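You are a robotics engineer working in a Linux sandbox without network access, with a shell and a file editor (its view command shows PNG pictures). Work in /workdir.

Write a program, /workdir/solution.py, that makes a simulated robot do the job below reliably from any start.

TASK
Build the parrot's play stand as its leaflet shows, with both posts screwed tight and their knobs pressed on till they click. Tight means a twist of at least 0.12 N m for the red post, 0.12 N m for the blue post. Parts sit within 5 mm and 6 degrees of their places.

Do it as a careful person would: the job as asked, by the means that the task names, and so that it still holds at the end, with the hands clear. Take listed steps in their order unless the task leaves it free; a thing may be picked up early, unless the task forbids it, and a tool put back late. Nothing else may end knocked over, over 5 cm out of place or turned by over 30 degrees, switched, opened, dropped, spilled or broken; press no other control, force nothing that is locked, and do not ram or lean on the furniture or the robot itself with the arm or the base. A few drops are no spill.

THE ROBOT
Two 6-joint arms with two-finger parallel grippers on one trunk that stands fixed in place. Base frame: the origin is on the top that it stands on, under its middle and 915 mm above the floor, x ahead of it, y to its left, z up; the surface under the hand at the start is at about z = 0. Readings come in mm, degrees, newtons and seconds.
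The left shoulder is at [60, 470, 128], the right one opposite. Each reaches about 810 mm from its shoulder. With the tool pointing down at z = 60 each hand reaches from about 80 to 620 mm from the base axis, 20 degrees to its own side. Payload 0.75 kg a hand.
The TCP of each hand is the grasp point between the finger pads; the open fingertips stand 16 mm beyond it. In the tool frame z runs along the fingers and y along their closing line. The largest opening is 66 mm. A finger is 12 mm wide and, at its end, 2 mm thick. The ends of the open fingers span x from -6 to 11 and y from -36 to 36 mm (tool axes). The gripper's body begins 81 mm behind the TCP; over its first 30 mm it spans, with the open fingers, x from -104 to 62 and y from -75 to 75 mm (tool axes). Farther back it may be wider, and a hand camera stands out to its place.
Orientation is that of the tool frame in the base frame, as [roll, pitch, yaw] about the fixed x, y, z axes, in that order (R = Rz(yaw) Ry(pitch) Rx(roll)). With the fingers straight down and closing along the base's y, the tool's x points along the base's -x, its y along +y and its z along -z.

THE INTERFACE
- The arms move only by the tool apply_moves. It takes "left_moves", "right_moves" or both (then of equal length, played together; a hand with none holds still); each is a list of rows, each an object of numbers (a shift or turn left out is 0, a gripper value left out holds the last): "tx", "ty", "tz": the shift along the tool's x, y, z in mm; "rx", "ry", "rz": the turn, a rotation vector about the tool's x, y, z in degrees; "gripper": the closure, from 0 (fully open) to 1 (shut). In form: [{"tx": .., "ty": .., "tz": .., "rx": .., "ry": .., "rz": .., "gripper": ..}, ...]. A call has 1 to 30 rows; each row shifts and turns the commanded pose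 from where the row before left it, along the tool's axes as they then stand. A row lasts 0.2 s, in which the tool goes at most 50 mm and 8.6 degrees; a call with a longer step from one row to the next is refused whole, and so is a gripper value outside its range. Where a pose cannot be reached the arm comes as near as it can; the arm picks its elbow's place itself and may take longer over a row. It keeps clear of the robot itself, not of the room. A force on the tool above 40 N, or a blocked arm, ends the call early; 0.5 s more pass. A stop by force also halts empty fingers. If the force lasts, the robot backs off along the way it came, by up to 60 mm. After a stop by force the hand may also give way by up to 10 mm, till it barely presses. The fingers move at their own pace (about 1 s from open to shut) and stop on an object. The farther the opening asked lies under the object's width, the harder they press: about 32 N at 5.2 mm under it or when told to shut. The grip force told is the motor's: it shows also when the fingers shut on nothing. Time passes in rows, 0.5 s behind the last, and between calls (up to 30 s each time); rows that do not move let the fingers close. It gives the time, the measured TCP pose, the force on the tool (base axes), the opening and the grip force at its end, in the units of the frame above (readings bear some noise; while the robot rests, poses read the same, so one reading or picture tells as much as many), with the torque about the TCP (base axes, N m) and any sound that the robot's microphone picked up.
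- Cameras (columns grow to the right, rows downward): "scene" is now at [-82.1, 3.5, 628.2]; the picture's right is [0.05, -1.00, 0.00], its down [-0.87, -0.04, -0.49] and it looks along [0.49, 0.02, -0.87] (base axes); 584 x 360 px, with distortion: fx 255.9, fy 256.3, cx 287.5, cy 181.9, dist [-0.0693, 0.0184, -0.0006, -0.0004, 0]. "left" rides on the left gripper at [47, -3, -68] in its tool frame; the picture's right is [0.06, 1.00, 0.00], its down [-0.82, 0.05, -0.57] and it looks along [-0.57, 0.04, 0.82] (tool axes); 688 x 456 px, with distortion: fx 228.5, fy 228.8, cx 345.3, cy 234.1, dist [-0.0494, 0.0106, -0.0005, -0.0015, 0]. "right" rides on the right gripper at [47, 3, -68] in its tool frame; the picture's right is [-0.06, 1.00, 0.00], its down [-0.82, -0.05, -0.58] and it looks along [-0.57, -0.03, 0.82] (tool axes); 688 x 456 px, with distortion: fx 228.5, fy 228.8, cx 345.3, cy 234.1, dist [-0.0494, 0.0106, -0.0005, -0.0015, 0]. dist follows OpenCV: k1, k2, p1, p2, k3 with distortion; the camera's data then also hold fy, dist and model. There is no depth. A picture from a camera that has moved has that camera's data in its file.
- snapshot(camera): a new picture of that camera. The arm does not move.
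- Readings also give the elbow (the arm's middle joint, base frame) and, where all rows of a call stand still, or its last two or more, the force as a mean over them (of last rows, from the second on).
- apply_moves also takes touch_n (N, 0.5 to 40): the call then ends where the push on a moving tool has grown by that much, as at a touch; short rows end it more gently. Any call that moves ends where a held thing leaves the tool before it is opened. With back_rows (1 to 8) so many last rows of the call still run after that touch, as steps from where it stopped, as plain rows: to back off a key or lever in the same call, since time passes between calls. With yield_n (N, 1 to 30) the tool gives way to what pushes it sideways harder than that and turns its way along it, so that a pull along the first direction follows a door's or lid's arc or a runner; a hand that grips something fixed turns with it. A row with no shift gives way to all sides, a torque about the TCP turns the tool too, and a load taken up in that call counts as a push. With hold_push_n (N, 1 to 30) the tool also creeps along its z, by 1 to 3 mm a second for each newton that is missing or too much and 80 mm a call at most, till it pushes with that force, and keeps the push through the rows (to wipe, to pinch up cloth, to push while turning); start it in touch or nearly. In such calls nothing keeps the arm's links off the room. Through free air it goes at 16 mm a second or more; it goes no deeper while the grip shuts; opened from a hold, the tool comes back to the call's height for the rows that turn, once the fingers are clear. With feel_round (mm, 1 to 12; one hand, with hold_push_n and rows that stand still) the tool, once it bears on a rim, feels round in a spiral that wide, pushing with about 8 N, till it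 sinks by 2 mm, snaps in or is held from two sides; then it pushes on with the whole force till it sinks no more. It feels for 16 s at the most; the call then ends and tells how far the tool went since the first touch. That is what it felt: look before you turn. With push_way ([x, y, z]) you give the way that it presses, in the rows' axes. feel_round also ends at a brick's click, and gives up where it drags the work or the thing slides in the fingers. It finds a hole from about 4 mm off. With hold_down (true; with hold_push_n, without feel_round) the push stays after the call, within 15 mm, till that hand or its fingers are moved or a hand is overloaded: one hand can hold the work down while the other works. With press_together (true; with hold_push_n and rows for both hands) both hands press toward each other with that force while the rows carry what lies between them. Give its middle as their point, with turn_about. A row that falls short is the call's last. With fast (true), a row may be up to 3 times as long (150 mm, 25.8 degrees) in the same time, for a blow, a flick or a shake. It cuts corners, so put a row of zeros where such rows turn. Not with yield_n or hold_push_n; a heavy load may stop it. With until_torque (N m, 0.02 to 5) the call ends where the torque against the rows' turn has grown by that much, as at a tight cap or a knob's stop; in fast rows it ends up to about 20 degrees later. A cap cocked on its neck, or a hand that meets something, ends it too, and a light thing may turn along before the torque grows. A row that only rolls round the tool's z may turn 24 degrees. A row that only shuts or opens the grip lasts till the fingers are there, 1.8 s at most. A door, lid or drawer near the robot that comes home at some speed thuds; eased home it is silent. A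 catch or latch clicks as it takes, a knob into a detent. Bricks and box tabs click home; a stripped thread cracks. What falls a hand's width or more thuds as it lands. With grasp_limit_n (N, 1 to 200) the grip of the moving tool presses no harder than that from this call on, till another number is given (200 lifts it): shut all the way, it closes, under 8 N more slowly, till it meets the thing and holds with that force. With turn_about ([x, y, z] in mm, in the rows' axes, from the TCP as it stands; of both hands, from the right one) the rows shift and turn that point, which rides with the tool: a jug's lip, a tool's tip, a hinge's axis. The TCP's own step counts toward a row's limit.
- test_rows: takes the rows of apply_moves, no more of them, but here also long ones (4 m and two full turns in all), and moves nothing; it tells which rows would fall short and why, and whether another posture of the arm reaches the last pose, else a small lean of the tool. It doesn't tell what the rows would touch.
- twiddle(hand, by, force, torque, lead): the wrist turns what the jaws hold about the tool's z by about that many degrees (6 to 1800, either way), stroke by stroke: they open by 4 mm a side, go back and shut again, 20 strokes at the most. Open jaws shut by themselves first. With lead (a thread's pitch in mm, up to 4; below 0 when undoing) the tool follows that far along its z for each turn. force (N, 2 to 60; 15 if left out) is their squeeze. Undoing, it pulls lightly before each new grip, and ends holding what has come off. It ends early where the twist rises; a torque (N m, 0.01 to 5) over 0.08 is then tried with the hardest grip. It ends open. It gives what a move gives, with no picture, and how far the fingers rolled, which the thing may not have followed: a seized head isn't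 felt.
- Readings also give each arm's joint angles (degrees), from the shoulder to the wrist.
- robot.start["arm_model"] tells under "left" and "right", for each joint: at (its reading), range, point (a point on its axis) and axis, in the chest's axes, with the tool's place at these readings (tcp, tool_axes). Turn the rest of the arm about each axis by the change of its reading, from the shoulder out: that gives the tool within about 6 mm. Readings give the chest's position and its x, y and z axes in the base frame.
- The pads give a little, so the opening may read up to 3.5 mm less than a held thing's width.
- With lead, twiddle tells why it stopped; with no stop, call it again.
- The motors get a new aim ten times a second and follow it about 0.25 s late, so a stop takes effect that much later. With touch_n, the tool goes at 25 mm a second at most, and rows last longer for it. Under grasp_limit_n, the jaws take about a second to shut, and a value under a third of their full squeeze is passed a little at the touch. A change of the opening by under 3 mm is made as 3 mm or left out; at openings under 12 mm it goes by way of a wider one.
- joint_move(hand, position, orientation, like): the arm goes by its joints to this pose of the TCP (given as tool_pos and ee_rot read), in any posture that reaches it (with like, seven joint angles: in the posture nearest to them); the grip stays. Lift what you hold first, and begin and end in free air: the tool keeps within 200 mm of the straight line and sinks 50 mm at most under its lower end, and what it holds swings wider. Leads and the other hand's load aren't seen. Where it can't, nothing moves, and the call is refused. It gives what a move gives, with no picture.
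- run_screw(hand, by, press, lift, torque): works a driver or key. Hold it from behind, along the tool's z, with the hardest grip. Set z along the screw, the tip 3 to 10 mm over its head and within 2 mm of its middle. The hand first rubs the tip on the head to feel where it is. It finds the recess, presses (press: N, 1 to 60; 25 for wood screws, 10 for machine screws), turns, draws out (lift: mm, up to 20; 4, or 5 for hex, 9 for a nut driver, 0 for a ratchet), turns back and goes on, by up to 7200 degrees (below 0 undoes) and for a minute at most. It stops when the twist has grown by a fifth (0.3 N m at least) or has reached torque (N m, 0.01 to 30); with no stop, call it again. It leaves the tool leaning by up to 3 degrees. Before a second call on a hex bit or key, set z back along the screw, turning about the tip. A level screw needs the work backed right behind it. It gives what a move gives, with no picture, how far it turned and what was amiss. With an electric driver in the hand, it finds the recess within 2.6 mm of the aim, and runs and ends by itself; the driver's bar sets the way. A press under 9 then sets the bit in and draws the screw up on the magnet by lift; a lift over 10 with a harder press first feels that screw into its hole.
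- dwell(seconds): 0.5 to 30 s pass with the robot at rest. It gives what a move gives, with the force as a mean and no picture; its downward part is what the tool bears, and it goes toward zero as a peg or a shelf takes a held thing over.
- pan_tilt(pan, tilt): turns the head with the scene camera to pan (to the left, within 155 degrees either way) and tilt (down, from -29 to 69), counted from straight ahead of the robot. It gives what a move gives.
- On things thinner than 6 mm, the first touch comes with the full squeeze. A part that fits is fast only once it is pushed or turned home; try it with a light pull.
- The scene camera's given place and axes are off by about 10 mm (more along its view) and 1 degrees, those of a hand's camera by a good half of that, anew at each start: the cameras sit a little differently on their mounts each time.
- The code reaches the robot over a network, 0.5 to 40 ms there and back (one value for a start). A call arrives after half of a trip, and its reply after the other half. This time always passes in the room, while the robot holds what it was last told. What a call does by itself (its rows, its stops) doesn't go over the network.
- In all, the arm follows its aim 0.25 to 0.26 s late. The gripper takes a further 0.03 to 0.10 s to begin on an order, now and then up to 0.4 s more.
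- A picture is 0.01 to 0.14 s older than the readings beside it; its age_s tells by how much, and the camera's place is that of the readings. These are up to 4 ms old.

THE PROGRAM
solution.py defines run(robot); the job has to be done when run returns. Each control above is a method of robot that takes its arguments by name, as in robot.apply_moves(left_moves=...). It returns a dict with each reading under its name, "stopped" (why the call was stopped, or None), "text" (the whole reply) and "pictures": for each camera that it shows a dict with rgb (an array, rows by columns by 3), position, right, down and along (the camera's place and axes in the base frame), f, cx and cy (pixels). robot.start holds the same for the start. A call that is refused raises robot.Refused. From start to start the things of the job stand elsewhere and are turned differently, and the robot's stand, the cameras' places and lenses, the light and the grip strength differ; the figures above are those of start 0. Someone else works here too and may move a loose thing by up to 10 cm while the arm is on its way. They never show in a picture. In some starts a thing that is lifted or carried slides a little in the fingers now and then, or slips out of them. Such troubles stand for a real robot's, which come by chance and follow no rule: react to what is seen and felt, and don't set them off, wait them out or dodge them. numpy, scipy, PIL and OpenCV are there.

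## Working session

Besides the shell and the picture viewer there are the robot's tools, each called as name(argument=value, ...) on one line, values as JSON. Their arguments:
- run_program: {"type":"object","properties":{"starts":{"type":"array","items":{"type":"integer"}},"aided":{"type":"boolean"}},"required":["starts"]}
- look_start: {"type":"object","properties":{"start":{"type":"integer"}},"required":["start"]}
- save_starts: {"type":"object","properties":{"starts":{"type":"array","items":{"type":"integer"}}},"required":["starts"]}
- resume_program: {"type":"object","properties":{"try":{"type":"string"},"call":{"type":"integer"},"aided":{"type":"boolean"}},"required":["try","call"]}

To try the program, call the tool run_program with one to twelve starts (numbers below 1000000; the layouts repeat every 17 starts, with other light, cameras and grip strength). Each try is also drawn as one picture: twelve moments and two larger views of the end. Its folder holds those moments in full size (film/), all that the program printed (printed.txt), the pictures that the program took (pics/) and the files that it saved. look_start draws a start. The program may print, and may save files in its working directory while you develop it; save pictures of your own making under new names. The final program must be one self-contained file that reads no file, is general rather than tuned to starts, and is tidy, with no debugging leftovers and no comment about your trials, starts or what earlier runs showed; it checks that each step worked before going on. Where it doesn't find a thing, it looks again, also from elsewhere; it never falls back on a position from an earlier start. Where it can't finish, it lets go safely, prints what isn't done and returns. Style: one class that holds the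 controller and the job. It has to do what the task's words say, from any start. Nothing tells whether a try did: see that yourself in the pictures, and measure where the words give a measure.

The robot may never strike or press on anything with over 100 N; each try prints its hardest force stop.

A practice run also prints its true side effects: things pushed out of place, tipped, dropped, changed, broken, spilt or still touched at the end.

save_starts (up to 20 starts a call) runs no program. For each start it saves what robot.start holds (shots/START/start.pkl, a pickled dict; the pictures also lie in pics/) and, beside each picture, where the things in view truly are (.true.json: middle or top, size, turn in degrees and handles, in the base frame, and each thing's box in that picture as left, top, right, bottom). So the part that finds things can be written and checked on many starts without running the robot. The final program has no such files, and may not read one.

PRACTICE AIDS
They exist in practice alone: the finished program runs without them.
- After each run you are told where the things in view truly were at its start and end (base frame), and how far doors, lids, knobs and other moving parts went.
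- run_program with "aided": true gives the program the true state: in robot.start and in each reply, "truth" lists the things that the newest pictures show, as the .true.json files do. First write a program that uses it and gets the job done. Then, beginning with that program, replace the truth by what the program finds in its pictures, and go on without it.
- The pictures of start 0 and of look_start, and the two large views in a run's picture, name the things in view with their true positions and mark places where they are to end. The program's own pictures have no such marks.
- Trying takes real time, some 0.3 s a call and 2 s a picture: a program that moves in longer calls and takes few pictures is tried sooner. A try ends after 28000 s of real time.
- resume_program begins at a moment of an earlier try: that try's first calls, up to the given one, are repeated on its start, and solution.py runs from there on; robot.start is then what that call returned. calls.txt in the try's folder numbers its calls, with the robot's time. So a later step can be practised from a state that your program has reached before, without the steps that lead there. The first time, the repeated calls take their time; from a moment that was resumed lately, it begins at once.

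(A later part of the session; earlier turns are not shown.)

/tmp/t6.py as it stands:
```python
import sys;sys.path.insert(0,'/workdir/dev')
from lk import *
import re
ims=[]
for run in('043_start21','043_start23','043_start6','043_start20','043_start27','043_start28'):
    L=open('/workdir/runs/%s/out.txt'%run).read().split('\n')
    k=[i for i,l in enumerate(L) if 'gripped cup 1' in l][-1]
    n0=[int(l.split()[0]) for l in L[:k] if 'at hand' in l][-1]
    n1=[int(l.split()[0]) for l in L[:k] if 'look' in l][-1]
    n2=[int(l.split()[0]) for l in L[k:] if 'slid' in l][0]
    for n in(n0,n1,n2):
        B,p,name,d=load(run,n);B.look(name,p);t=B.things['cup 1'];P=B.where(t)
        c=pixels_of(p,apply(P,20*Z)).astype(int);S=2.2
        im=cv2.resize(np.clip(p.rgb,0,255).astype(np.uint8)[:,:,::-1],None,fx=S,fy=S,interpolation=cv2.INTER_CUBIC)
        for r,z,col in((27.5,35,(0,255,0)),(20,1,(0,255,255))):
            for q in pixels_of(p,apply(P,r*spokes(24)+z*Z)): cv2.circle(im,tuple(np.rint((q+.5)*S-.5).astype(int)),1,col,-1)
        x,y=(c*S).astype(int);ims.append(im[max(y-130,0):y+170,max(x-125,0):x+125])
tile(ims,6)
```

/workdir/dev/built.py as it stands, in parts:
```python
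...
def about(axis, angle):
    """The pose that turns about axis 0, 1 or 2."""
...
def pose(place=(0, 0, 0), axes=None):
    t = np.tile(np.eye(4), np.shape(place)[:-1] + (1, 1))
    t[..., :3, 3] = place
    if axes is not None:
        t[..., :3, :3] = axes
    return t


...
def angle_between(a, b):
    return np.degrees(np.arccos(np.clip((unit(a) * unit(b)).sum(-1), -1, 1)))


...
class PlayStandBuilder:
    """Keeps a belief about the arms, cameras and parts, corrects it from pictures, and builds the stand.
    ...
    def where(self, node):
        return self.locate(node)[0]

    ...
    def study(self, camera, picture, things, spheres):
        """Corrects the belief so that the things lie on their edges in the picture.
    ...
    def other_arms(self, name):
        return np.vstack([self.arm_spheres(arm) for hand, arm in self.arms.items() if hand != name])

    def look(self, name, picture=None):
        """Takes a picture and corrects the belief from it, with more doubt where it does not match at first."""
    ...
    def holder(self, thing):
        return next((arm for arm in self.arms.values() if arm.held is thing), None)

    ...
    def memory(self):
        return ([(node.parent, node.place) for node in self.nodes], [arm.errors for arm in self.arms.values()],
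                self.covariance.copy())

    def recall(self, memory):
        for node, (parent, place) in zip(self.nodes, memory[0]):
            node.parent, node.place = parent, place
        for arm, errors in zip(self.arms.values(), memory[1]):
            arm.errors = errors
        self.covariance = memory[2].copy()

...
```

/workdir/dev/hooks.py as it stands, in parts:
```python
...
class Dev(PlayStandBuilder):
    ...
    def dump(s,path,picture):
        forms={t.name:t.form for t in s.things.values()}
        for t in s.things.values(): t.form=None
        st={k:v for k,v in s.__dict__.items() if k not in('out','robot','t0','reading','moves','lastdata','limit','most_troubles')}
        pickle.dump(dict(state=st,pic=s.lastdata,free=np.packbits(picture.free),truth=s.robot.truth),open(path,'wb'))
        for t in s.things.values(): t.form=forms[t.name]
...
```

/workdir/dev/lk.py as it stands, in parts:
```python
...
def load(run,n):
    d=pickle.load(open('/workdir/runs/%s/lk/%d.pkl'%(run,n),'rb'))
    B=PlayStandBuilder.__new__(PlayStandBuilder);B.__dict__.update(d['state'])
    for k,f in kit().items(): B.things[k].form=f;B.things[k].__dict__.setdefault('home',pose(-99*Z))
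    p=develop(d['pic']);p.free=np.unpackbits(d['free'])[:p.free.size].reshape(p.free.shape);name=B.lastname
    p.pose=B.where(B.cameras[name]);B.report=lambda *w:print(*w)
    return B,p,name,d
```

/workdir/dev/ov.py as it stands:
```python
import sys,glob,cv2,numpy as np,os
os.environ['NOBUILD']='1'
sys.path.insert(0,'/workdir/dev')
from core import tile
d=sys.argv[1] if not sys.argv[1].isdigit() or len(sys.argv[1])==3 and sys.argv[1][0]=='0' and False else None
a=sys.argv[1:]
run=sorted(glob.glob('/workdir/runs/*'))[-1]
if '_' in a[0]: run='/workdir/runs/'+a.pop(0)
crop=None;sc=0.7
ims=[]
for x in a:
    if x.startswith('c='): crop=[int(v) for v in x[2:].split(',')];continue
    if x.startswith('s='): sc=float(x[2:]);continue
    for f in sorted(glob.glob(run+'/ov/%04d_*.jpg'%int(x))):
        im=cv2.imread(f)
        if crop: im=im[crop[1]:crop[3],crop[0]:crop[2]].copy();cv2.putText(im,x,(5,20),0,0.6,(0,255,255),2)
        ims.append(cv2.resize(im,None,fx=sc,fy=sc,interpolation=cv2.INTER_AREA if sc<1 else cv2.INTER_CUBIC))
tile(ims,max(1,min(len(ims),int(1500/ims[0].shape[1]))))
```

View /workdir/dev/c.png

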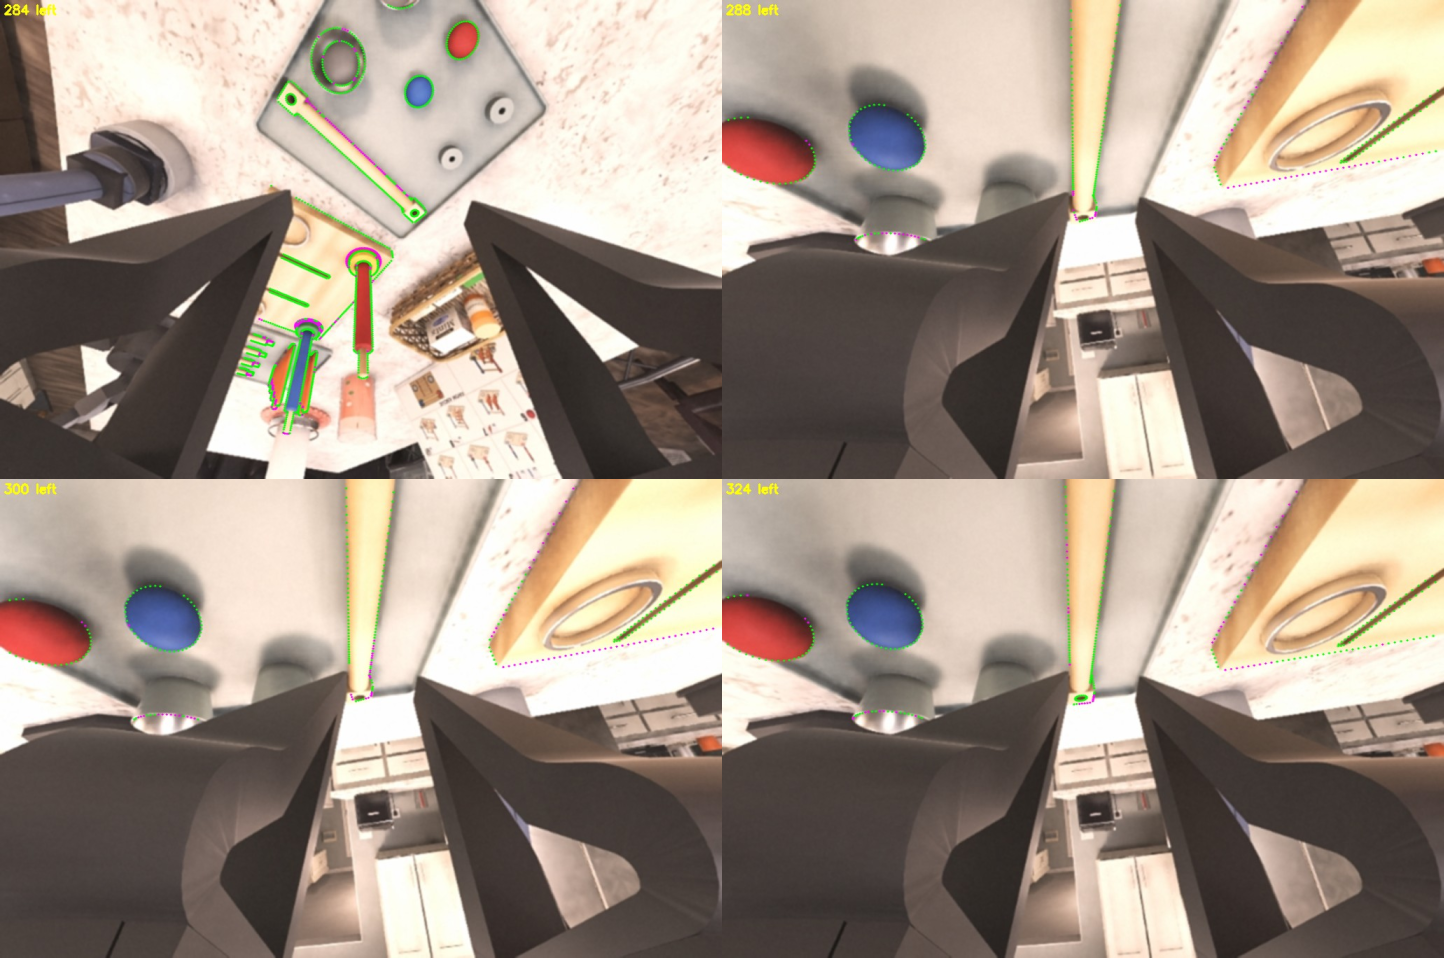

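```bash
cd /workdir; cat dev/t6.py; cat dev/lk.py; cat dev/cpl.py; python3 dev/ov.py 067_start110 s=0.7 282 284 292 311
```

```text
import sys,glob; sys.path.insert(0,'dev')
from lk import *
def go(run,ns):
  for n in ns:
    try: B,p,name,d=load(run,n)
    except Exception as e: continue
    if name=='scene': continue
    t=B.things['perch'];tr=[u for u in d['truth'] if u['name']=='perch'];B.report=lambda *w:0
    if not tr: continue
    f=lambda a:min(a,180-a);was=f(angle_between(B.where(t)[:3,2],Z));t0=time.time()
    PlayStandBuilder.look(B,name,p)
    if not t.found: B.find(name,p,t,area_around(np.array(tr[0]['centre'][:2])),anyhow=True)
    if t.shown<30: continue
    got=f(angle_between(B.where(t)[:3,2],Z))
    print(run[:3],n,name[0],'H' if B.holder(t) else ' ','own' if B.holder(t) and B.holder(t).hand==name else '   ','true %2d was %2d got %2d'%(f(tr[0]['tilt']),was,got),'BAD' if abs(f(tr[0]['tilt'])-got)>12 else '   ',(apply(B.where(t),9*Z)-tr[0]['centre']).round(),'%.2f %.1fs'%(t.share,time.time()-t0))
if __name__=='__main__':
    go('063_start96',(299,301,305,307,309,315,318,320,322,323,325,326,382,383))
    go('061_start80',(302,304,308,317,321,332,334,336,337,339,340))
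    go('060_start80',(294,296,318,320))
from core import *
import hooks
def load(run,n):
    d=pickle.load(open('/workdir/runs/%s/lk/%d.pkl'%(run,n),'rb'))
    B=PlayStandBuilder.__new__(PlayStandBuilder);B.__dict__.update(d['state'])
    for k,f in kit().items(): B.things[k].form=f;B.things[k].__dict__.setdefault('home',pose(-99*Z))
    p=develop(d['pic']);p.free=np.unpackbits(d['free'])[:p.free.size].reshape(p.free.shape);name=B.lastname
    p.pose=B.where(B.cameras[name]);B.report=lambda *w:print(*w)
    return B,p,name,d
from core import *
import hooks
def cp(run,n):
    d=pickle.load(open('/workdir/runs/%s/cp/%d.pkl'%(run,n),'rb'))
    B=PlayStandBuilder.__new__(PlayStandBuilder);B.__dict__.update(d['state'])
    for k,f in kit().items():
        t=B.things[k];t.form=f;t.style=STYLES.get(t.kind);t.seat=seats().get(k)
        if t.style: t.ends=t.style.ends
    for t in B.things.values(): t.__dict__.setdefault('home',pose(-99*Z))
    B.report=lambda *w:print(*w)
    return B
def why(B,arm,tools,opening):
    q=B.joints_to(arm,tools);spare=leeway(q-arm.errors[:6]).min(-1)
    for k in range(len(tools)):
        if np.isnan(q[k]).any(): print(k,'nan');continue
        c=B.clearances(arm,q[k],opening,alone=True).min(-2)
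        print(k,q[k,0].round(),q[k,-1].round(),'spare %.0f'%spare[k],'step %.0f'%np.abs(np.diff(q[k],axis=0)).max(),[round(float(g.min()),1) for g in np.split(c,[TIPS,FINGERS],-1)])
```

View /workdir/dev/c.png

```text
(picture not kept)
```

```bash
cd /workdir; cat src/g_motion.py; cat src/e_arm.py
```

```text
    # ------------------------------------------------------------ room
    # Joint angles in plans are the true ones; as_told() turns them into readings.

    def posture(self, arm):
        return arm.q + arm.errors[:6] + arm.errors[6:] * burdens(arm.hand, arm.q)

    def as_told(self, arm, q):
        return q - arm.errors[:6] - arm.errors[6:] * burdens(arm.hand, q - arm.errors[:6])

    def footing(self, arm):
        return arm.tool.parent.place @ pose(-SHOULDERS[arm.hand])

    def joints_to(self, arm, tools, near=np.zeros(6)):
        return joints_for(arm.hand, inverse(self.footing(arm)) @ tools @ inverse(arm.tool.place), near)

    def arm_spheres(self, arm, q=None, opening=None):
        spheres = arm_spheres(arm.hand, self.posture(arm) if q is None else q, arm.opening if opening is None else opening)
        spheres[..., :3] = apply(self.footing(arm), spheres[..., :3])
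        return spheres

    def room(self, spheres, things):
        """The distance of each sphere from the things and the surroundings, as far as it matters."""
        least = np.minimum(spheres[..., 2] - spheres[..., 3], 35.0)
        scene = [(thing.form, self.where(thing)) for thing in things] + [(form, np.eye(4)) for form in SURROUNDINGS]
        scene += [(HOLDERS[thing.kind], thing.home) for thing in things if thing.kind in HOLDERS and thing.parent is self.base]
        for form, place in scene:
            points = apply(inverse(place), spheres[..., :3])
            near = (np.abs(points - form.middle) < form.half + spheres[..., 3:] + 35).all(-1)
            if near.any():
                distances = np.min([distance_to(solid, points[near]) for solid in form.solids], 0)
                least[near] = np.minimum(least[near], distances - spheres[near][:, 3])
        return least

    def clearances(self, arm, q, opening=None, alone=False):
        """How far each sphere of the arm keeps from everything else at these postures, its own foot and limbs included.

        Unless alone, what it holds counts as part of it, and the other arm as an obstacle.
        """
        spheres = self.arm_spheres(arm, q, opening)
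        limbs = spheres[..., -LIMBS:, :]
        own = np.concatenate([limbs[..., :LIMBS // 2 + 2, :], limbs[..., :1, :] + FOOT], -2)
        floors, is_limb = np.zeros(spheres.shape[-2]), np.arange(spheres.shape[-2]) >= spheres.shape[-2] - LIMBS
        floors[FINGERS:] = TRAY_RIM
        floors[:-LIMBS] += TALLEST_PART * self.surveying
        if arm.held and not alone:
            tools, count = self.footing(arm) @ links(arm.hand, q)[0], len(arm.held.form.beads)
            spheres = np.concatenate([spheres, moved_spheres(tools @ arm.held.place, arm.held.form.beads)], -2)
            floors, is_limb = np.r_[floors, np.full(count, TRAY_FLOOR)], np.pad(is_limb, (0, count))
        least = np.min([self.room(spheres, [thing for thing in self.known() if thing is not arm.held]),
                        spheres[..., 2] - spheres[..., 3] - floors, np.where(is_limb, np.inf, sphere_gaps(spheres, own) - 5)], 0)
        return least if alone else np.minimum(least, sphere_gaps(spheres, self.other_arms(arm.hand)) - 12)

    def rate(self, arm, tools, opening):
        """Costs and joint angles for a stack of ways, each a list of tool poses; the cost is infinite where one fails."""
        q = self.joints_to(arm, tools)
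        spare = leeway(q - arm.errors[:6]).min(-1)
        fine = (spare > 0) & (np.abs(q[..., 4]).min(-1) > 10) & (np.abs(np.diff(q, axis=-2, prepend=q[..., :1, :])).max((-1, -2)) < 45)
        costs = np.full(fine.shape, np.inf)
        if fine.any():
            clear = np.concatenate([self.clearances(arm, some, opening, alone=True).min(-2)
                                    for some in np.array_split(q[fine], fine.sum() // 100 + 1)])
            groups = np.stack([group.min(-1) for group in np.split(clear, [TIPS, FINGERS], -1)], -1)
            costs[fine] = np.where((groups > [-1.5, 0, 2]).all(-1), 0, np.inf) + (
                3 * (np.maximum(1 - groups / [4, 9, 28], 0) ** 2).sum(-1) + 3 * np.maximum(4.3 - groups[:, 2], 0)
                + np.maximum(12 - spare[fine], 0) / 8
                + np.maximum(np.abs(q[fine][:, 0, 3]) - 20, 0) / 60 + np.abs(q[fine][:, 0, 5]) / 400
                + np.maximum(30 - np.abs(q[fine][:, 0, 4]), 0) / 20 + np.maximum(58 - q[fine][..., 2].min(-1), 0) / 10)
        return costs, q

    def plan(self, arm, goal, margin=30.0, grace=0.0):
        """A chain of postures that leads the arm to the goal with room to spare, or None.

        The room has to grow toward the margin from each end on; for a way of grace, it need only not shrink.
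        """
        start = self.posture(arm)
        ends = np.array([start, goal])
        at_ends = self.clearances(arm, ends)

        def free(a, b):
            q = joint_way(a, b, int(np.abs((b - a) * LEVERS).sum() / 25) + 2)
            away = np.abs((q[:, None] - ends) * LEVERS).sum(-1, keepdims=True)
            needs = np.minimum(at_ends.min(-1, keepdims=True) + 0.1 * away, at_ends + 0.1 * np.maximum(away - grace, 0))
            return (self.clearances(arm, q) >= np.minimum(needs.min(1) - 0.5, margin)).all()

        if at_ends[1].min() < -6:
            return None
        if free(start, goal):
            return [start, goal]
        chance = np.random.default_rng(0)
        for boldness in (0.3, 0.6, 1.2):
            vias = []
            for end, other in (ends, ends[::-1]):
                tool = links(arm.hand, end)[0]
                raised = joints_for(arm.hand, np.array([shifted(tool, (Z - back * tool[:3, 2]) * rise / (1 + back))
                                                        for back in (0, 3) for rise in (30, 70, 120, 180)]), end)
                drawn = end + chance.normal(size=(24, 6)) * [15, 15, 25, 15, 40, 40] * boldness + [0, -35 * boldness, 0, 0, 0, 0]
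                drawn += (other - end) * chance.uniform(0, 0.4, (24, 1))
                vias.append([end] + [via for via in np.vstack([raised, drawn])
                                     if leeway(via - arm.errors[:6]) > 0 and abs(via[4]) > 20 and free(end, via)])
            chains = sorted(([start, a, b, goal] for a in vias[0] for b in vias[1]),
                            key=lambda chain: length(np.diff(chain, axis=0) * LEVERS).sum())
            for chain in chains[:40] + chains[40::6]:
                if free(chain[1], chain[2]):
                    return chain
        return None

    # ------------------------------------------------------------ moving

    def rows_to(self, arm, aims):
        """The rows that take the commanded pose through the aims."""
        rows = []
        for aim in aims:
            step = gap(arm.aim, aim)
            for part in between(arm.aim, aim, int(max(length(step[:3]) / 49, length(step[3:]) / 8.5)) + 1):
                step = gap(np.eye(4), inverse(arm.aim) @ part)
                rows.append(dict(zip(('tx', 'ty', 'tz', 'rx', 'ry', 'rz'), step.tolist()), gripper=arm.closure))
                arm.aim = part
        return rows

    def command(self, arm, aims, **options):
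        """Moves the commanded pose through the aims, and tells what went amiss, if anything."""
        for first in range(0, len(aims), 24):
            rows = self.rows_to(arm, aims[first:first + 24])
            for some in (rows[:30], rows[30:]):
                amiss = some and self.note(self.robot.apply_moves(**{arm.hand + '_moves': some}, **options))
                if amiss:
                    self.guess_aim(arm)
                    if arm.held:
                        self.allow_slip(arm, 3)
                        self.note(self.robot.dwell(seconds=1.0))
                    return amiss
        return None

    def guess_aim(self, arm):
        """After a stop, or a skill of the robot's own, the commanded pose is only roughly known."""
        arm.aim, arm.aim_known = links(arm.hand, self.ahead(arm, arm.q)[0])[0], False

    def reset_aim(self, arm):
        """Tells the arm outright to stay where it is, so that rows count from a known pose again."""
        self.guess_aim(arm)
        with suppress(self.robot.Refused):
            self.note(self.robot.joint_move(hand=arm.hand, position=arm.aim[:3, 3].tolist(),
                                            orientation=Rotation.from_matrix(arm.aim[:3, :3]).as_euler('xyz', degrees=True).tolist(),
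                                            like=list(self.reading[arm.hand + '_joint angles'])))
            arm.aim_known = True

    def ahead(self, arm, told, lead=np.zeros(6)):
        """The command that brings the joints to these angles, and the terms of which their trail is made up.

        lead is 1 or -1 for a joint that is moving, and 0 for one that is to stay.
        """
        load = burdens(arm.hand, told)
        terms = np.c_[load, lead, lead * np.abs(load)]
        return told + (arm.trail * terms).sum(1) + arm.bias, terms

    def track(self, arm, postures, free=True, **options):
        """Leads the arm through the postures; in free air, it learns from where it ends how its joints trail."""
        aims, before, lead = [], arm.q, np.zeros(6)
        for q in postures:
            told = self.as_told(arm, q)
            lead = np.clip(lead + (told - before) / 0.12, -1, 1)
            aim, terms = self.ahead(arm, told, lead)
            aims.append(aim)
            before = told
        stopped = self.command(arm, links(arm.hand, np.array(aims))[0], **options)
        arm.aim_known &= not free or abs(told[4]) < 15 or np.abs((told - arm.q) * LEVERS).max() < 25
        if free and arm.aim_known and abs(told[4]) > 15:
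            linked = (arm.trail_covariance @ terms[..., None])[..., 0]
            gains = linked / ((linked * terms).sum(1) + (0.18 + 0.6 * (1 - np.abs(lead))) ** 2)[:, None]
            short = np.clip(told - arm.q, -0.6, 0.6) + arm.bias
            arm.trail += gains * short[:, None]
            arm.bias = 0.55 * short
            arm.trail_covariance += (0.03 * TRAIL_SPREAD[:, None]) ** 2 * np.eye(3) - gains[:, :, None] * linked[:, None]
        return stopped

    def travel(self, arm, goal, insist=True):
        """Takes the arm to a posture by a clear way; if it insists, the other arm has to make room."""
        if not arm.aim_known:
            self.reset_aim(arm)
        chain = self.plan(arm, goal) or self.plan(arm, goal, 30.0, 150.0) or self.plan(arm, goal, 12.0, 150.0)
        if not chain and insist and self.park(self.other(arm), insist=False):
            return self.travel(arm, goal, insist=False)
        if not chain:
            raise Trouble(f'the {arm.hand} arm finds no clear way')
        dense = np.vstack([joint_way(a, b, 30) for a, b in zip(chain, chain[1:])])
        tools = links(arm.hand, dense)[0]
        steps = np.max([length(np.diff(tools[:, :3, 3], axis=0)) / 42, length(turn_of(inverse(tools[:-1]) @ tools[1:])) / 7.5,
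                        np.abs(np.diff(dense, axis=0)).max(1) / 8], 0)
        clock = np.r_[0, np.cumsum(steps + 1e-9)]
        count = int(clock[-1]) + 1
        times = np.interp(np.arange(1, count + 4), [0, 1, count + 0.01, count + 2], [0, min(0.5, clock[-1] / 3), max(clock[-1] - 0.7, clock[-1] * 2 / 3), clock[-1]])
        self.expect_free(self.track(arm, np.array([np.interp(times, clock, joint) for joint in dense.T]).T))

    def expect_free(self, stopped):
        if stopped:
            raise Trouble(stopped)

    def reaches(self, arm, tools):
        """Whether the arm can take these poses from its present posture."""
        q = self.joints_to(arm, tools, self.posture(arm))
        return leeway(q - arm.errors[:6]).min() > min(leeway(arm.q), -2.5) - 0.5

    def glide(self, arm, tool, pace=15.0, **options):
        """Moves the tool along a straight line, by pace a row."""
        here = self.where(arm.tool)
        step = gap(here, tool)
        tools = between(here, tool, int(max(length(step[:3]), 4 * length(step[3:])) / pace) + 1)
        if not self.reaches(arm, tools):
            raise Trouble(f'the {arm.hand} arm cannot reach')
        q = self.joints_to(arm, tools, self.posture(arm))
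        self.expect_free(self.track(arm, np.vstack([q, q[-1]]), **options))

    def creep(self, arm, change, **options):
        """Turns some joints a little; the others are told to stay where their friction holds them best."""
        self.expect_free(self.track(arm, self.posture(arm) + np.outer((0.5, 1, 1), change), **options))

    def wiggle(self, arm, change, ways):
        """Turns the commanded joints by change, and swings them to and fro along three ways."""
        times = np.linspace(0, 1, 17)[1:, None]
        swings = np.sqrt(np.abs(np.sin(np.pi * times))) * np.sin(2 * np.pi * (times * [2.5, 2.5, 1.6] + [0, 0.25, 0]))
        aims = joints_for(arm.hand, arm.aim, arm.q) + np.minimum(4 * times, 1) * change + swings @ ways
        self.expect_free(self.command(arm, links(arm.hand, aims)[0]))

    def grip(self, arm, opening, **options):
        arm.closure = float(np.clip(1 - opening / OPEN, 0, 1))
        self.command(arm, [arm.aim], **options)

    def park(self, arm, insist=True):
        """Takes an arm out of the way, and tells whether it had to move."""
        rest = np.array([8 * np.sign(SHOULDERS[arm.hand][1]), -32, 100, 0, 92, 0])
        away = np.abs(self.posture(arm) - rest).max() > 5
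        if away:
            self.travel(arm, rest, insist)
        return away

    def take_post(self, arm, tools, costs, others):
        """Takes a hand to the cheapest of the poses that it can get to clear of other spheres; tells whether there was one."""
        if arm.closure:
            self.grip(arm, OPEN)
        more, q = self.rate(arm, tools[:, None], OPEN)
        costs = np.where(more < np.inf, costs + more + np.abs(q[:, 0, 5]) / 200, np.inf)
        roomy = (q[k, 0] for k in np.argsort(costs)[:120] if costs[k] < np.inf and self.clearances(arm, q[k]).min() > 16
                 and sphere_gaps(self.arm_spheres(arm, q[k]), others).min() > 35)
        for posture in islice(roomy, 6):
            if self.plan(arm, posture):
                self.travel(arm, posture)
                return True
        return False

    def view(self, arm, spot, distance=370.0):
        """Takes a picture of a spot on the table with a hand's camera from above, if the arm can."""
        eye, point = arm.camera.place[:3, 3], np.r_[spot, 0.0]
        tools = (pose(point) @ ANY_YAW[:, None] @ about(1, np.array([0, -15, -30.0])) @ DOWN
                 @ pose(-eye - distance * unit([-0.27, 0, 1]))).reshape(-1, 4, 4)
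        if self.take_post(arm, tools, angle_between(apply(tools, eye[None])[:, 0] - point, Z) / 15, self.other_arms(arm.hand)):
            return self.take_picture(arm.hand)
        return None

    def watch(self, arm, points, way):
        """Posts a hand's camera where it best adds to what the other hand sees of the points, out of that one's way."""
        def sharpness(cameras, spheres):
            sights = apply(inverse(cameras), points)
            seen = (np.abs(sights[..., :2]) < sights[..., 2:] * [1.2, 0.85]).all(-1) & np.array(
                [~behind_spheres(spheres, camera[:3, 3], points) for camera in cameras])
            ways = unit(points - cameras[:, None, :3, 3])[..., :2]
            return (np.eye(2) - 0.95 * ways[..., None] * ways[..., None, :]) * (seen / length(sights) ** 2)[..., None, None]

        worker, eye = self.other(arm), arm.camera.place[:3, 3]
        spheres = np.vstack([moved_spheres(self.where(thing), thing.form.beads) for thing in self.known() if thing is not self.base])
        spheres = spheres[sphere_gaps(spheres, np.c_[points, np.zeros(len(points))]) > 25]
        tools = (pose(points.mean(0)) @ ANY_YAW[:, None, None] @ about(1, np.array([-38, -25, -10.0]))[:, None] @ DOWN
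                 @ pose(-eye - np.outer((130, 170, 230, 320), unit([-0.57, 0, 1])))).reshape(-1, 4, 4)
        both = (sharpness(self.where(worker.camera)[None], spheres) + np.eye(2) / 900 ** 2
                + sharpness(tools @ arm.camera.place, np.vstack([spheres, self.arm_spheres(worker)])))
        swept = self.arm_spheres(worker, self.joints_to(worker, way, self.posture(worker))).reshape(-1, 4)
        return self.take_post(arm, tools, np.linalg.eigvalsh(both).min((1, 2)) ** -0.5 / 25, swept[~np.isnan(swept[:, 0])])


# ---------------------------------------------------------------- the arms

HANDS = ('left', 'right')
SHOULDERS = {'left': np.array([60.0, 470.0, 128.0]), 'right': np.array([60.0, -470.0, 128.0])}
MIRROR = {'left': np.array([-1, 1, 1, -1, 1, -1]), 'right': np.ones(6)}
UPPER_ARM, ELBOW_BEND, FOREARM, HAND = 305.94, 11.31, 300.0, 200.0
JOINT_LOW, JOINT_HIGH = np.array([-120, -95, 25, -165, -98, -168]), np.array([120, 64, 168, 165, 122, 168])
DOWN = about(1, 180.0)
OPEN = 66.0
LEVERS = np.array([8.0, 8.0, 6.5, 3.5, 4.0, 1.8])  # about how far each joint moves the gripper, per degree
# How far each joint trails its command: per N m that it bears, by friction, and by friction per N m.
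TRAIL = np.array([[0, -0.155, -0.13, -0.3, -0.3, 0], [0.27, 0.15, 0.28, 0.12, 0.1, 0.24], [0, 0.07, 0.03, 0, 0, 0]]).T
TRAIL_SPREAD = np.array([[0, 0.03, 0.03, 0.15, 0.15, 0], [0.08, 0.1, 0.1, 0.04, 0.05, 0.08], [0, 0.01, 0.01, 0, 0, 0]]).T


def joints_of(reading, hand):
    return np.delete(np.array(reading[hand + '_joint angles'], float), 2) * MIRROR[hand]


def links(hand, q):
    """The tool's pose, and a point and the axis of each joint.  Joint angles are counted alike for both arms."""
    base = pose(SHOULDERS[hand]) @ about(2, q[..., 0])
    elbow = base @ about(1, q[..., 1] + ELBOW_BEND) @ pose(UPPER_ARM * Z) @ about(1, q[..., 2] - ELBOW_BEND)
    wrist = elbow @ pose(FOREARM * Z) @ about(2, q[..., 3])
    tool = wrist @ about(1, q[..., 4]) @ about(2, q[..., 5]) @ pose(HAND * Z)
    return (tool, np.stack([t[..., :3, 3] for t in (base, base, elbow, wrist, wrist, wrist)], -2),
            np.stack([t[..., :3, k] for t, k in zip((base, base, elbow, wrist, wrist, tool), (2, 1, 1, 2, 1, 2))], -2))


def joints_for(hand, tool, near=np.zeros(6)):
    """The joint angles for a pose of the tool, with the forearm's roll nearest to that of near; NaN out of reach."""
    wrist = tool[..., :3, 3] - HAND * tool[..., :3, 2] - SHOULDERS[hand]
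    out, up, span = length(wrist[..., :2]), wrist[..., 2], length(wrist)
    span = np.where((span > 60) & (span < UPPER_ARM + FOREARM), span, np.nan)
    upper = np.arctan2(out, up) - np.arccos((span ** 2 + UPPER_ARM ** 2 - FOREARM ** 2) / (2 * span * UPPER_ARM))
    fore = np.degrees(np.arctan2(out - UPPER_ARM * np.sin(upper), up - UPPER_ARM * np.cos(upper)))
    q1, q2 = np.degrees(np.arctan2(wrist[..., 1], wrist[..., 0])), np.degrees(upper) - ELBOW_BEND
    rest = about(1, -fore) @ about(2, -q1) @ tool
    q4, q5, q6 = np.degrees([np.arctan2(rest[..., 1, 2], rest[..., 0, 2]), np.arccos(np.clip(rest[..., 2, 2], -1, 1)),
                             np.arctan2(rest[..., 2, 1], -rest[..., 2, 0])])
    flip = np.abs(wrap(q4 - near[..., 3])) > 90
    return np.stack([q1, q2, fore - q2, wrap(q4 + 180 * flip), np.where(flip, -q5, q5), wrap(q6 + 180 * flip)], -1)


def leeway(q):
    """How far the nearest joint is from the end of its useful range; the wrist also keeps off the shoulder's axis."""
    out = UPPER_ARM * np.sin(np.radians(q[..., 1] + ELBOW_BEND)) + FOREARM * np.sin(np.radians(q[..., 1] + q[..., 2]))
    return np.nan_to_num(np.minimum(np.minimum(q - JOINT_LOW, JOINT_HIGH - q).min(-1), (out - 70) / 3), nan=-99)


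def joint_way(a, b, count):
    """Postures from a to b, along which the forearm does not roll while the wrist is nearly straight."""
    q = np.linspace(a, b, count)
    shares = np.cumsum(np.r_[0, np.clip(np.abs(q[1:, 4] + q[:-1, 4]) / 30 - 0.5, 1e-6, 1)])
    q[:, 3] = a[3] + (b[3] - a[3]) * shares / shares[-1]
    return q


def burdens(hand, q):
    """The torque of the arm's own weight on each joint, in N m."""
    tool, points, axes = links(hand, q)
    centres = np.array([points[1:3].mean(0), points[2:4].mean(0), apply(tool, (-10, 0, -120))])
    weights = np.array([[8, 7.5, 9]] * 2 + [[0, 7.5, 9]] + [[0, 0, 9]] * 3) / 1000
    return (cross(((centres - points[:, None]) * weights[..., None]).sum(1), -Z) * axes).sum(1)


# Spheres (x, y, z, radius) in the tool's frame: a shut finger, from its tip up, and the gripper's body.
FINGER = np.array([(2.7 + x * (11 - 0.34 * z - radius) + 0.03 * (z - 16), 1.2 - 0.1 * z + radius, z, radius)
                   for z, radius in ((14.3, 1.7), (8, 3), (0, 4.5), (-11, 6.5), (-25, 9), (-45, 12)) for x in BOTH]
                  + [(7 * x, 18, -68, 13) for x in BOTH])
GRIPPER = np.vstack([*[beads(solid, 17) for solid in (box(-19, 19, -80, 80, -106, -73), box(-42, 25, -20, 20, -138, -88),
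                                                       box(-40, 40, -40, 40, -175, -130))],
                     [(53, 0, -84, 11), (48, 0, -76, 9), (36, 0, -88, 7)],
                     [(x, y, z, 15) for x, z in ((-94, -111), (-76, -120), (-56, -124)) for y in (-18, 0, 18)]])
FOOT = np.array([(0, 0, 0, 27), (0, 0, -128, 67)])  # added to the sphere at the shoulder, these give its housing and its foot
TIPS, FINGERS, LIMBS = 12, 2 * len(FINGER), 16  # how many of an arm's spheres, counted from the front or the back


def arm_spheres(hand, q, opening):
    """Spheres that fill the arm."""
    tool, points, _ = links(hand, q)
    fingers = ((FINGER + [0, opening / 2, 0, 0])[:, None] * [[1, 1, 1, 1], [1, -1, 1, 1]]).reshape(-1, 4)
    shares = np.linspace(0, 1, LIMBS // 2)[:, None]
    limbs = np.concatenate([points[..., k, None, :] * (1 - shares) + points[..., k + 1, None, :] * shares for k in (1, 2)], -2)
    return np.concatenate([moved_spheres(tool, np.vstack([fingers, GRIPPER])),
                           np.concatenate([limbs, np.full(limbs.shape[:-1] + (1,), 48.0)], -1)], -2)


# ---------------------------------------------------------------- where each part belongs, and ways to hold it

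def seats():
    """Where each part belongs, in the frame of the base and in the order of the leaflet."""
    foot, shoulder = BASE_TOP - SLOT_DEPTH, BASE_TOP - STUD + SHOULDER
    return {'red post': flat(-POST_X, POST_Y, BASE_TOP - STUD), 'blue post': flat(POST_X, POST_Y, BASE_TOP - STUD),
            'yellow ring': flat(-POST_X, POST_Y, BASE_TOP), 'green ring': flat(POST_X, POST_Y, BASE_TOP),
            'perch': flat(0, POST_Y, shoulder),
            'red knob': flat(-POST_X, POST_Y, shoulder + 18), 'blue knob': flat(POST_X, POST_Y, shoulder + 18),
            'side 1': flat(-SLOT_X, SLOT_Y, foot), 'side 2': flat(SLOT_X, SLOT_Y, foot),
            **{f'rung {k + 1}': flat(0, SLOT_Y + middle, foot + top - NOTCH_DEPTH + PEG) for k, (middle, top) in enumerate(STAIRS)},
            'cup 1': flat(-CUP_X, CUP_Y, BASE_TOP), 'cup 2': flat(CUP_X, CUP_Y, BASE_TOP)}


def hold_at(point, lean=0.0, yaw=0.0, depth=0.0, roll=0.0):
    """A tool pose whose pads close on the point, depth beyond the TCP; it leans with its camera's side down."""
    return pose(point) @ about(0, roll) @ about(2, yaw) @ about(1, -lean) @ DOWN @ pose((-2.5, 0, -depth))


RUBS = [(0, 1.2, 1.2, 1.2)] * 3


def style(width, opening, turns, holds, rims, within, ends=(0, 0, 0), rest=0.0, fall=0.0, tilt=6.0, back=35.0, cant=0.0, rubs=RUBS):
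    """How a part is handled.

    holds are pairs of a tool pose and a cost, and turns are those that leave the part as it was.  On its way down to
    its seat the part has to pass rims at the given heights, with its ends (this point and the opposite one) aimed
    within so much.  It comes to rest at a height of rest, leaning by less than tilt, and may be left to fall the last
    bit.  A cant about its y makes one edge of its foot dip in first.
    """
    return Record(width=width, opening=opening, turns=turns, rims=rims, within=within, rest=rest, fall=fall, tilt=tilt,
                  back=back, cant=cant, rubs=rubs, rise=rims[0] + 15, ends=np.outer(BOTH, ends),
                  holds=np.array([hold for hold, _ in holds]), costs=np.array([cost for _, cost in holds]))


ANY_YAW, EITHER_WAY = about(2, np.arange(0, 360, 15.0)), about(2, np.array([0.0, 180.0]))
STYLES = {
    'post': style(22, 50, ANY_YAW, [(hold_at(height * Z, lean, depth=depth), abs(height - 52) / 12 + abs(lean - 56) / 40 + depth / 4)
                                    for height in (52, 64, 76, 100) for lean in (56, 68, 80) for depth in (2, 9)],
                  [STUD], [0.35], rest=6.5),
    'ring': style(48, OPEN, ANY_YAW, [(hold_at(9.5 * Z, 52, depth=10), 0)], [POST_LENGTH - STUD, SHOULDER - STUD], [3, 0.6], fall=6),
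    'perch': style(18, 26, EITHER_WAY, [(hold_at((x, 0, 9), lean, 0, 9, roll), (abs(x) / 28) ** 1.7 + abs(lean) / 50 + abs(roll) / 25)
                                        for x in range(-75, 76, 25) for lean in (0, -20, 20, 35, 48)
                                        for roll in np.arange(-88, 89, 11)],
                   [POST_LENGTH - SHOULDER], [0.6], POST_X * X),
    'knob': style(31, 52, ANY_YAW, [(hold_at(12.5 * Z, lean, depth=9), abs(lean - 20) / 30) for lean in (0, 20, 35, 50, 60)], [13], [0.5], rest=2),
    'side': style(8, 32, np.eye(4)[None], [(hold_at((0, y, z), lean, yaw), abs(y - 10) / 30 + abs(z - 72) / 40 + abs(lean) / 120)
                                           for y, z in ((17, 72), (17, 85), (0, 65), (0, 72), (-15, 55)) for yaw in (-90, 90)
                                           for lean in (0, -15, 15, -30, 30, 45)], [SLOT_DEPTH], [0.7], 70 * Y, back=60, cant=10,
                  rubs=[(2.6, 0, 1.8, 0), (-0.3, 1.1, 0, 0.8), (-0.3, 1.2, 1.2, 1.2)]),
    'rung': style(15, 36, (EITHER_WAY[:, None] @ about(0, np.arange(-50, 51, 10.0))).reshape(-1, 4, 4),
                  [(hold_at((0, 0, 0), lean, depth=10), abs(lean) / 30) for lean in (0, -15, 15, 30)], [NOTCH_DEPTH + 2], [1.0], SLOT_X * X, tilt=180),
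    'cup': style(55, OPEN, ANY_YAW, [(hold_at(33 * Z, lean, depth=2), abs(lean) / 30) for lean in (0, 15, 30, 45, 60)], [8.5], [1.0], tilt=3.5)}
SCREW_HOLD = pose((SHOULDER - 32) * Z) @ DOWN


def sideways(errors):
    """The worse of the sideways misses of two ends."""
    return length(errors[:4].reshape(2, 2)).max()


def trim(errors, rates, joints, level=False):
    """The small turn of some joints that best undoes the sideways misses of two ends, a tilt and a height."""
    weights = 1 / np.array([0.3, 0.3, 0.3, 0.3, 0.7, 0.7, 0.4 if level else 1.5])
    rates = rates * joints * weights[:, None]
    return -np.linalg.solve(rates.T @ rates + 0.4 * np.eye(6), rates.T @ (errors * weights))
```

```bash
cd /workdir; cat > dev/t9.py <<'EOF'
"""Merit of each roll guess, for looks in which check_roll runs."""
import sys,glob,re; sys.path.insert(0,'dev')
from lk import *
from multiprocessing import Pool
def one(a):
    run,n=a
    try: B,p,name,d=load(run,n)
    except Exception as e: return
    if name=='scene': return
    t=B.things['perch'];tr=[u for u in d['truth'] or [] if u['name']=='perch'];B.report=lambda *w:0
    if not tr or not t.found or t.parent is B.base: return
    f=lambda a:min(a,180-a)
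    B.check_roll=lambda *a:0
    PlayStandBuilder.look(B,name,p)
    if not(t.shown>80 and t.share<0.85): return
    was=f(angle_between(B.where(t)[:3,2],Z));m0=(2*t.share-1)*t.shown
    angs=np.arange(0,360,20.)
    places = t.place @ pose(t.form.middle) @ about(0,angs) @ pose(-t.form.middle)
    ways = np.c_[block_diag(4 * t.place[:3, :1], 8 * t.place[:3, :1]), np.diag([2.5, 2.5, 2.5, 1.2, 1.2, 1.2])]
    ok=places[:, 2, 2] * (-1 if t.parent else 1) > 0;ok[0]=True
    before=B.memory();R=[]
    for a,place in zip(angs[ok],places[ok]):
        B.put(t,place,np.full(6,.5),t.parent);B.covariance[np.ix_(t.at,t.at)]+=ways@ways.T
        B.study(B.cameras[name],p,[t],B.other_arms(name))
        R.append((a,f(angle_between(B.where(t)[:3,2],Z)),(2*t.share-1)*t.shown,t.share,t.shown));B.recall(before)
    return dict(run=run,n=n,name=name,held=B.holder(t) and B.holder(t).hand,true=f(tr[0]['tilt']),was=was,m0=m0,R=R)
if __name__=='__main__':
    jobs=[('063_start96',n) for n in (299,301,305,307,309,315,318,320,322,323,325,326,382,383)]+[('061_start80',n) for n in (302,304,308,317,321,332,334,336,337,339,340)]+[('060_start80',n) for n in (294,296,318,320)]
    for f in sorted(glob.glob('runs/06[4-7]_*/out.txt')):
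        run=f.split('/')[1]
        jobs+=sorted({(run,int(l.split()[0])) for l in open(f) if ' roll ' in l})
    print(len(jobs))
    with Pool(3) as P: res=[r for r in P.map(one,jobs,chunksize=4) if r]
    pickle.dump(res,open('dev/t9.pkl','wb'));print(len(res))
EOF
nproc; time OMP_NUM_THREADS=1 OPENBLAS_NUM_THREADS=1 timeout 560 python3 dev/t9.py
```

```text
2
418
393
real	2m33.403s
user	4m18.668s
sys	0m2.794s
```

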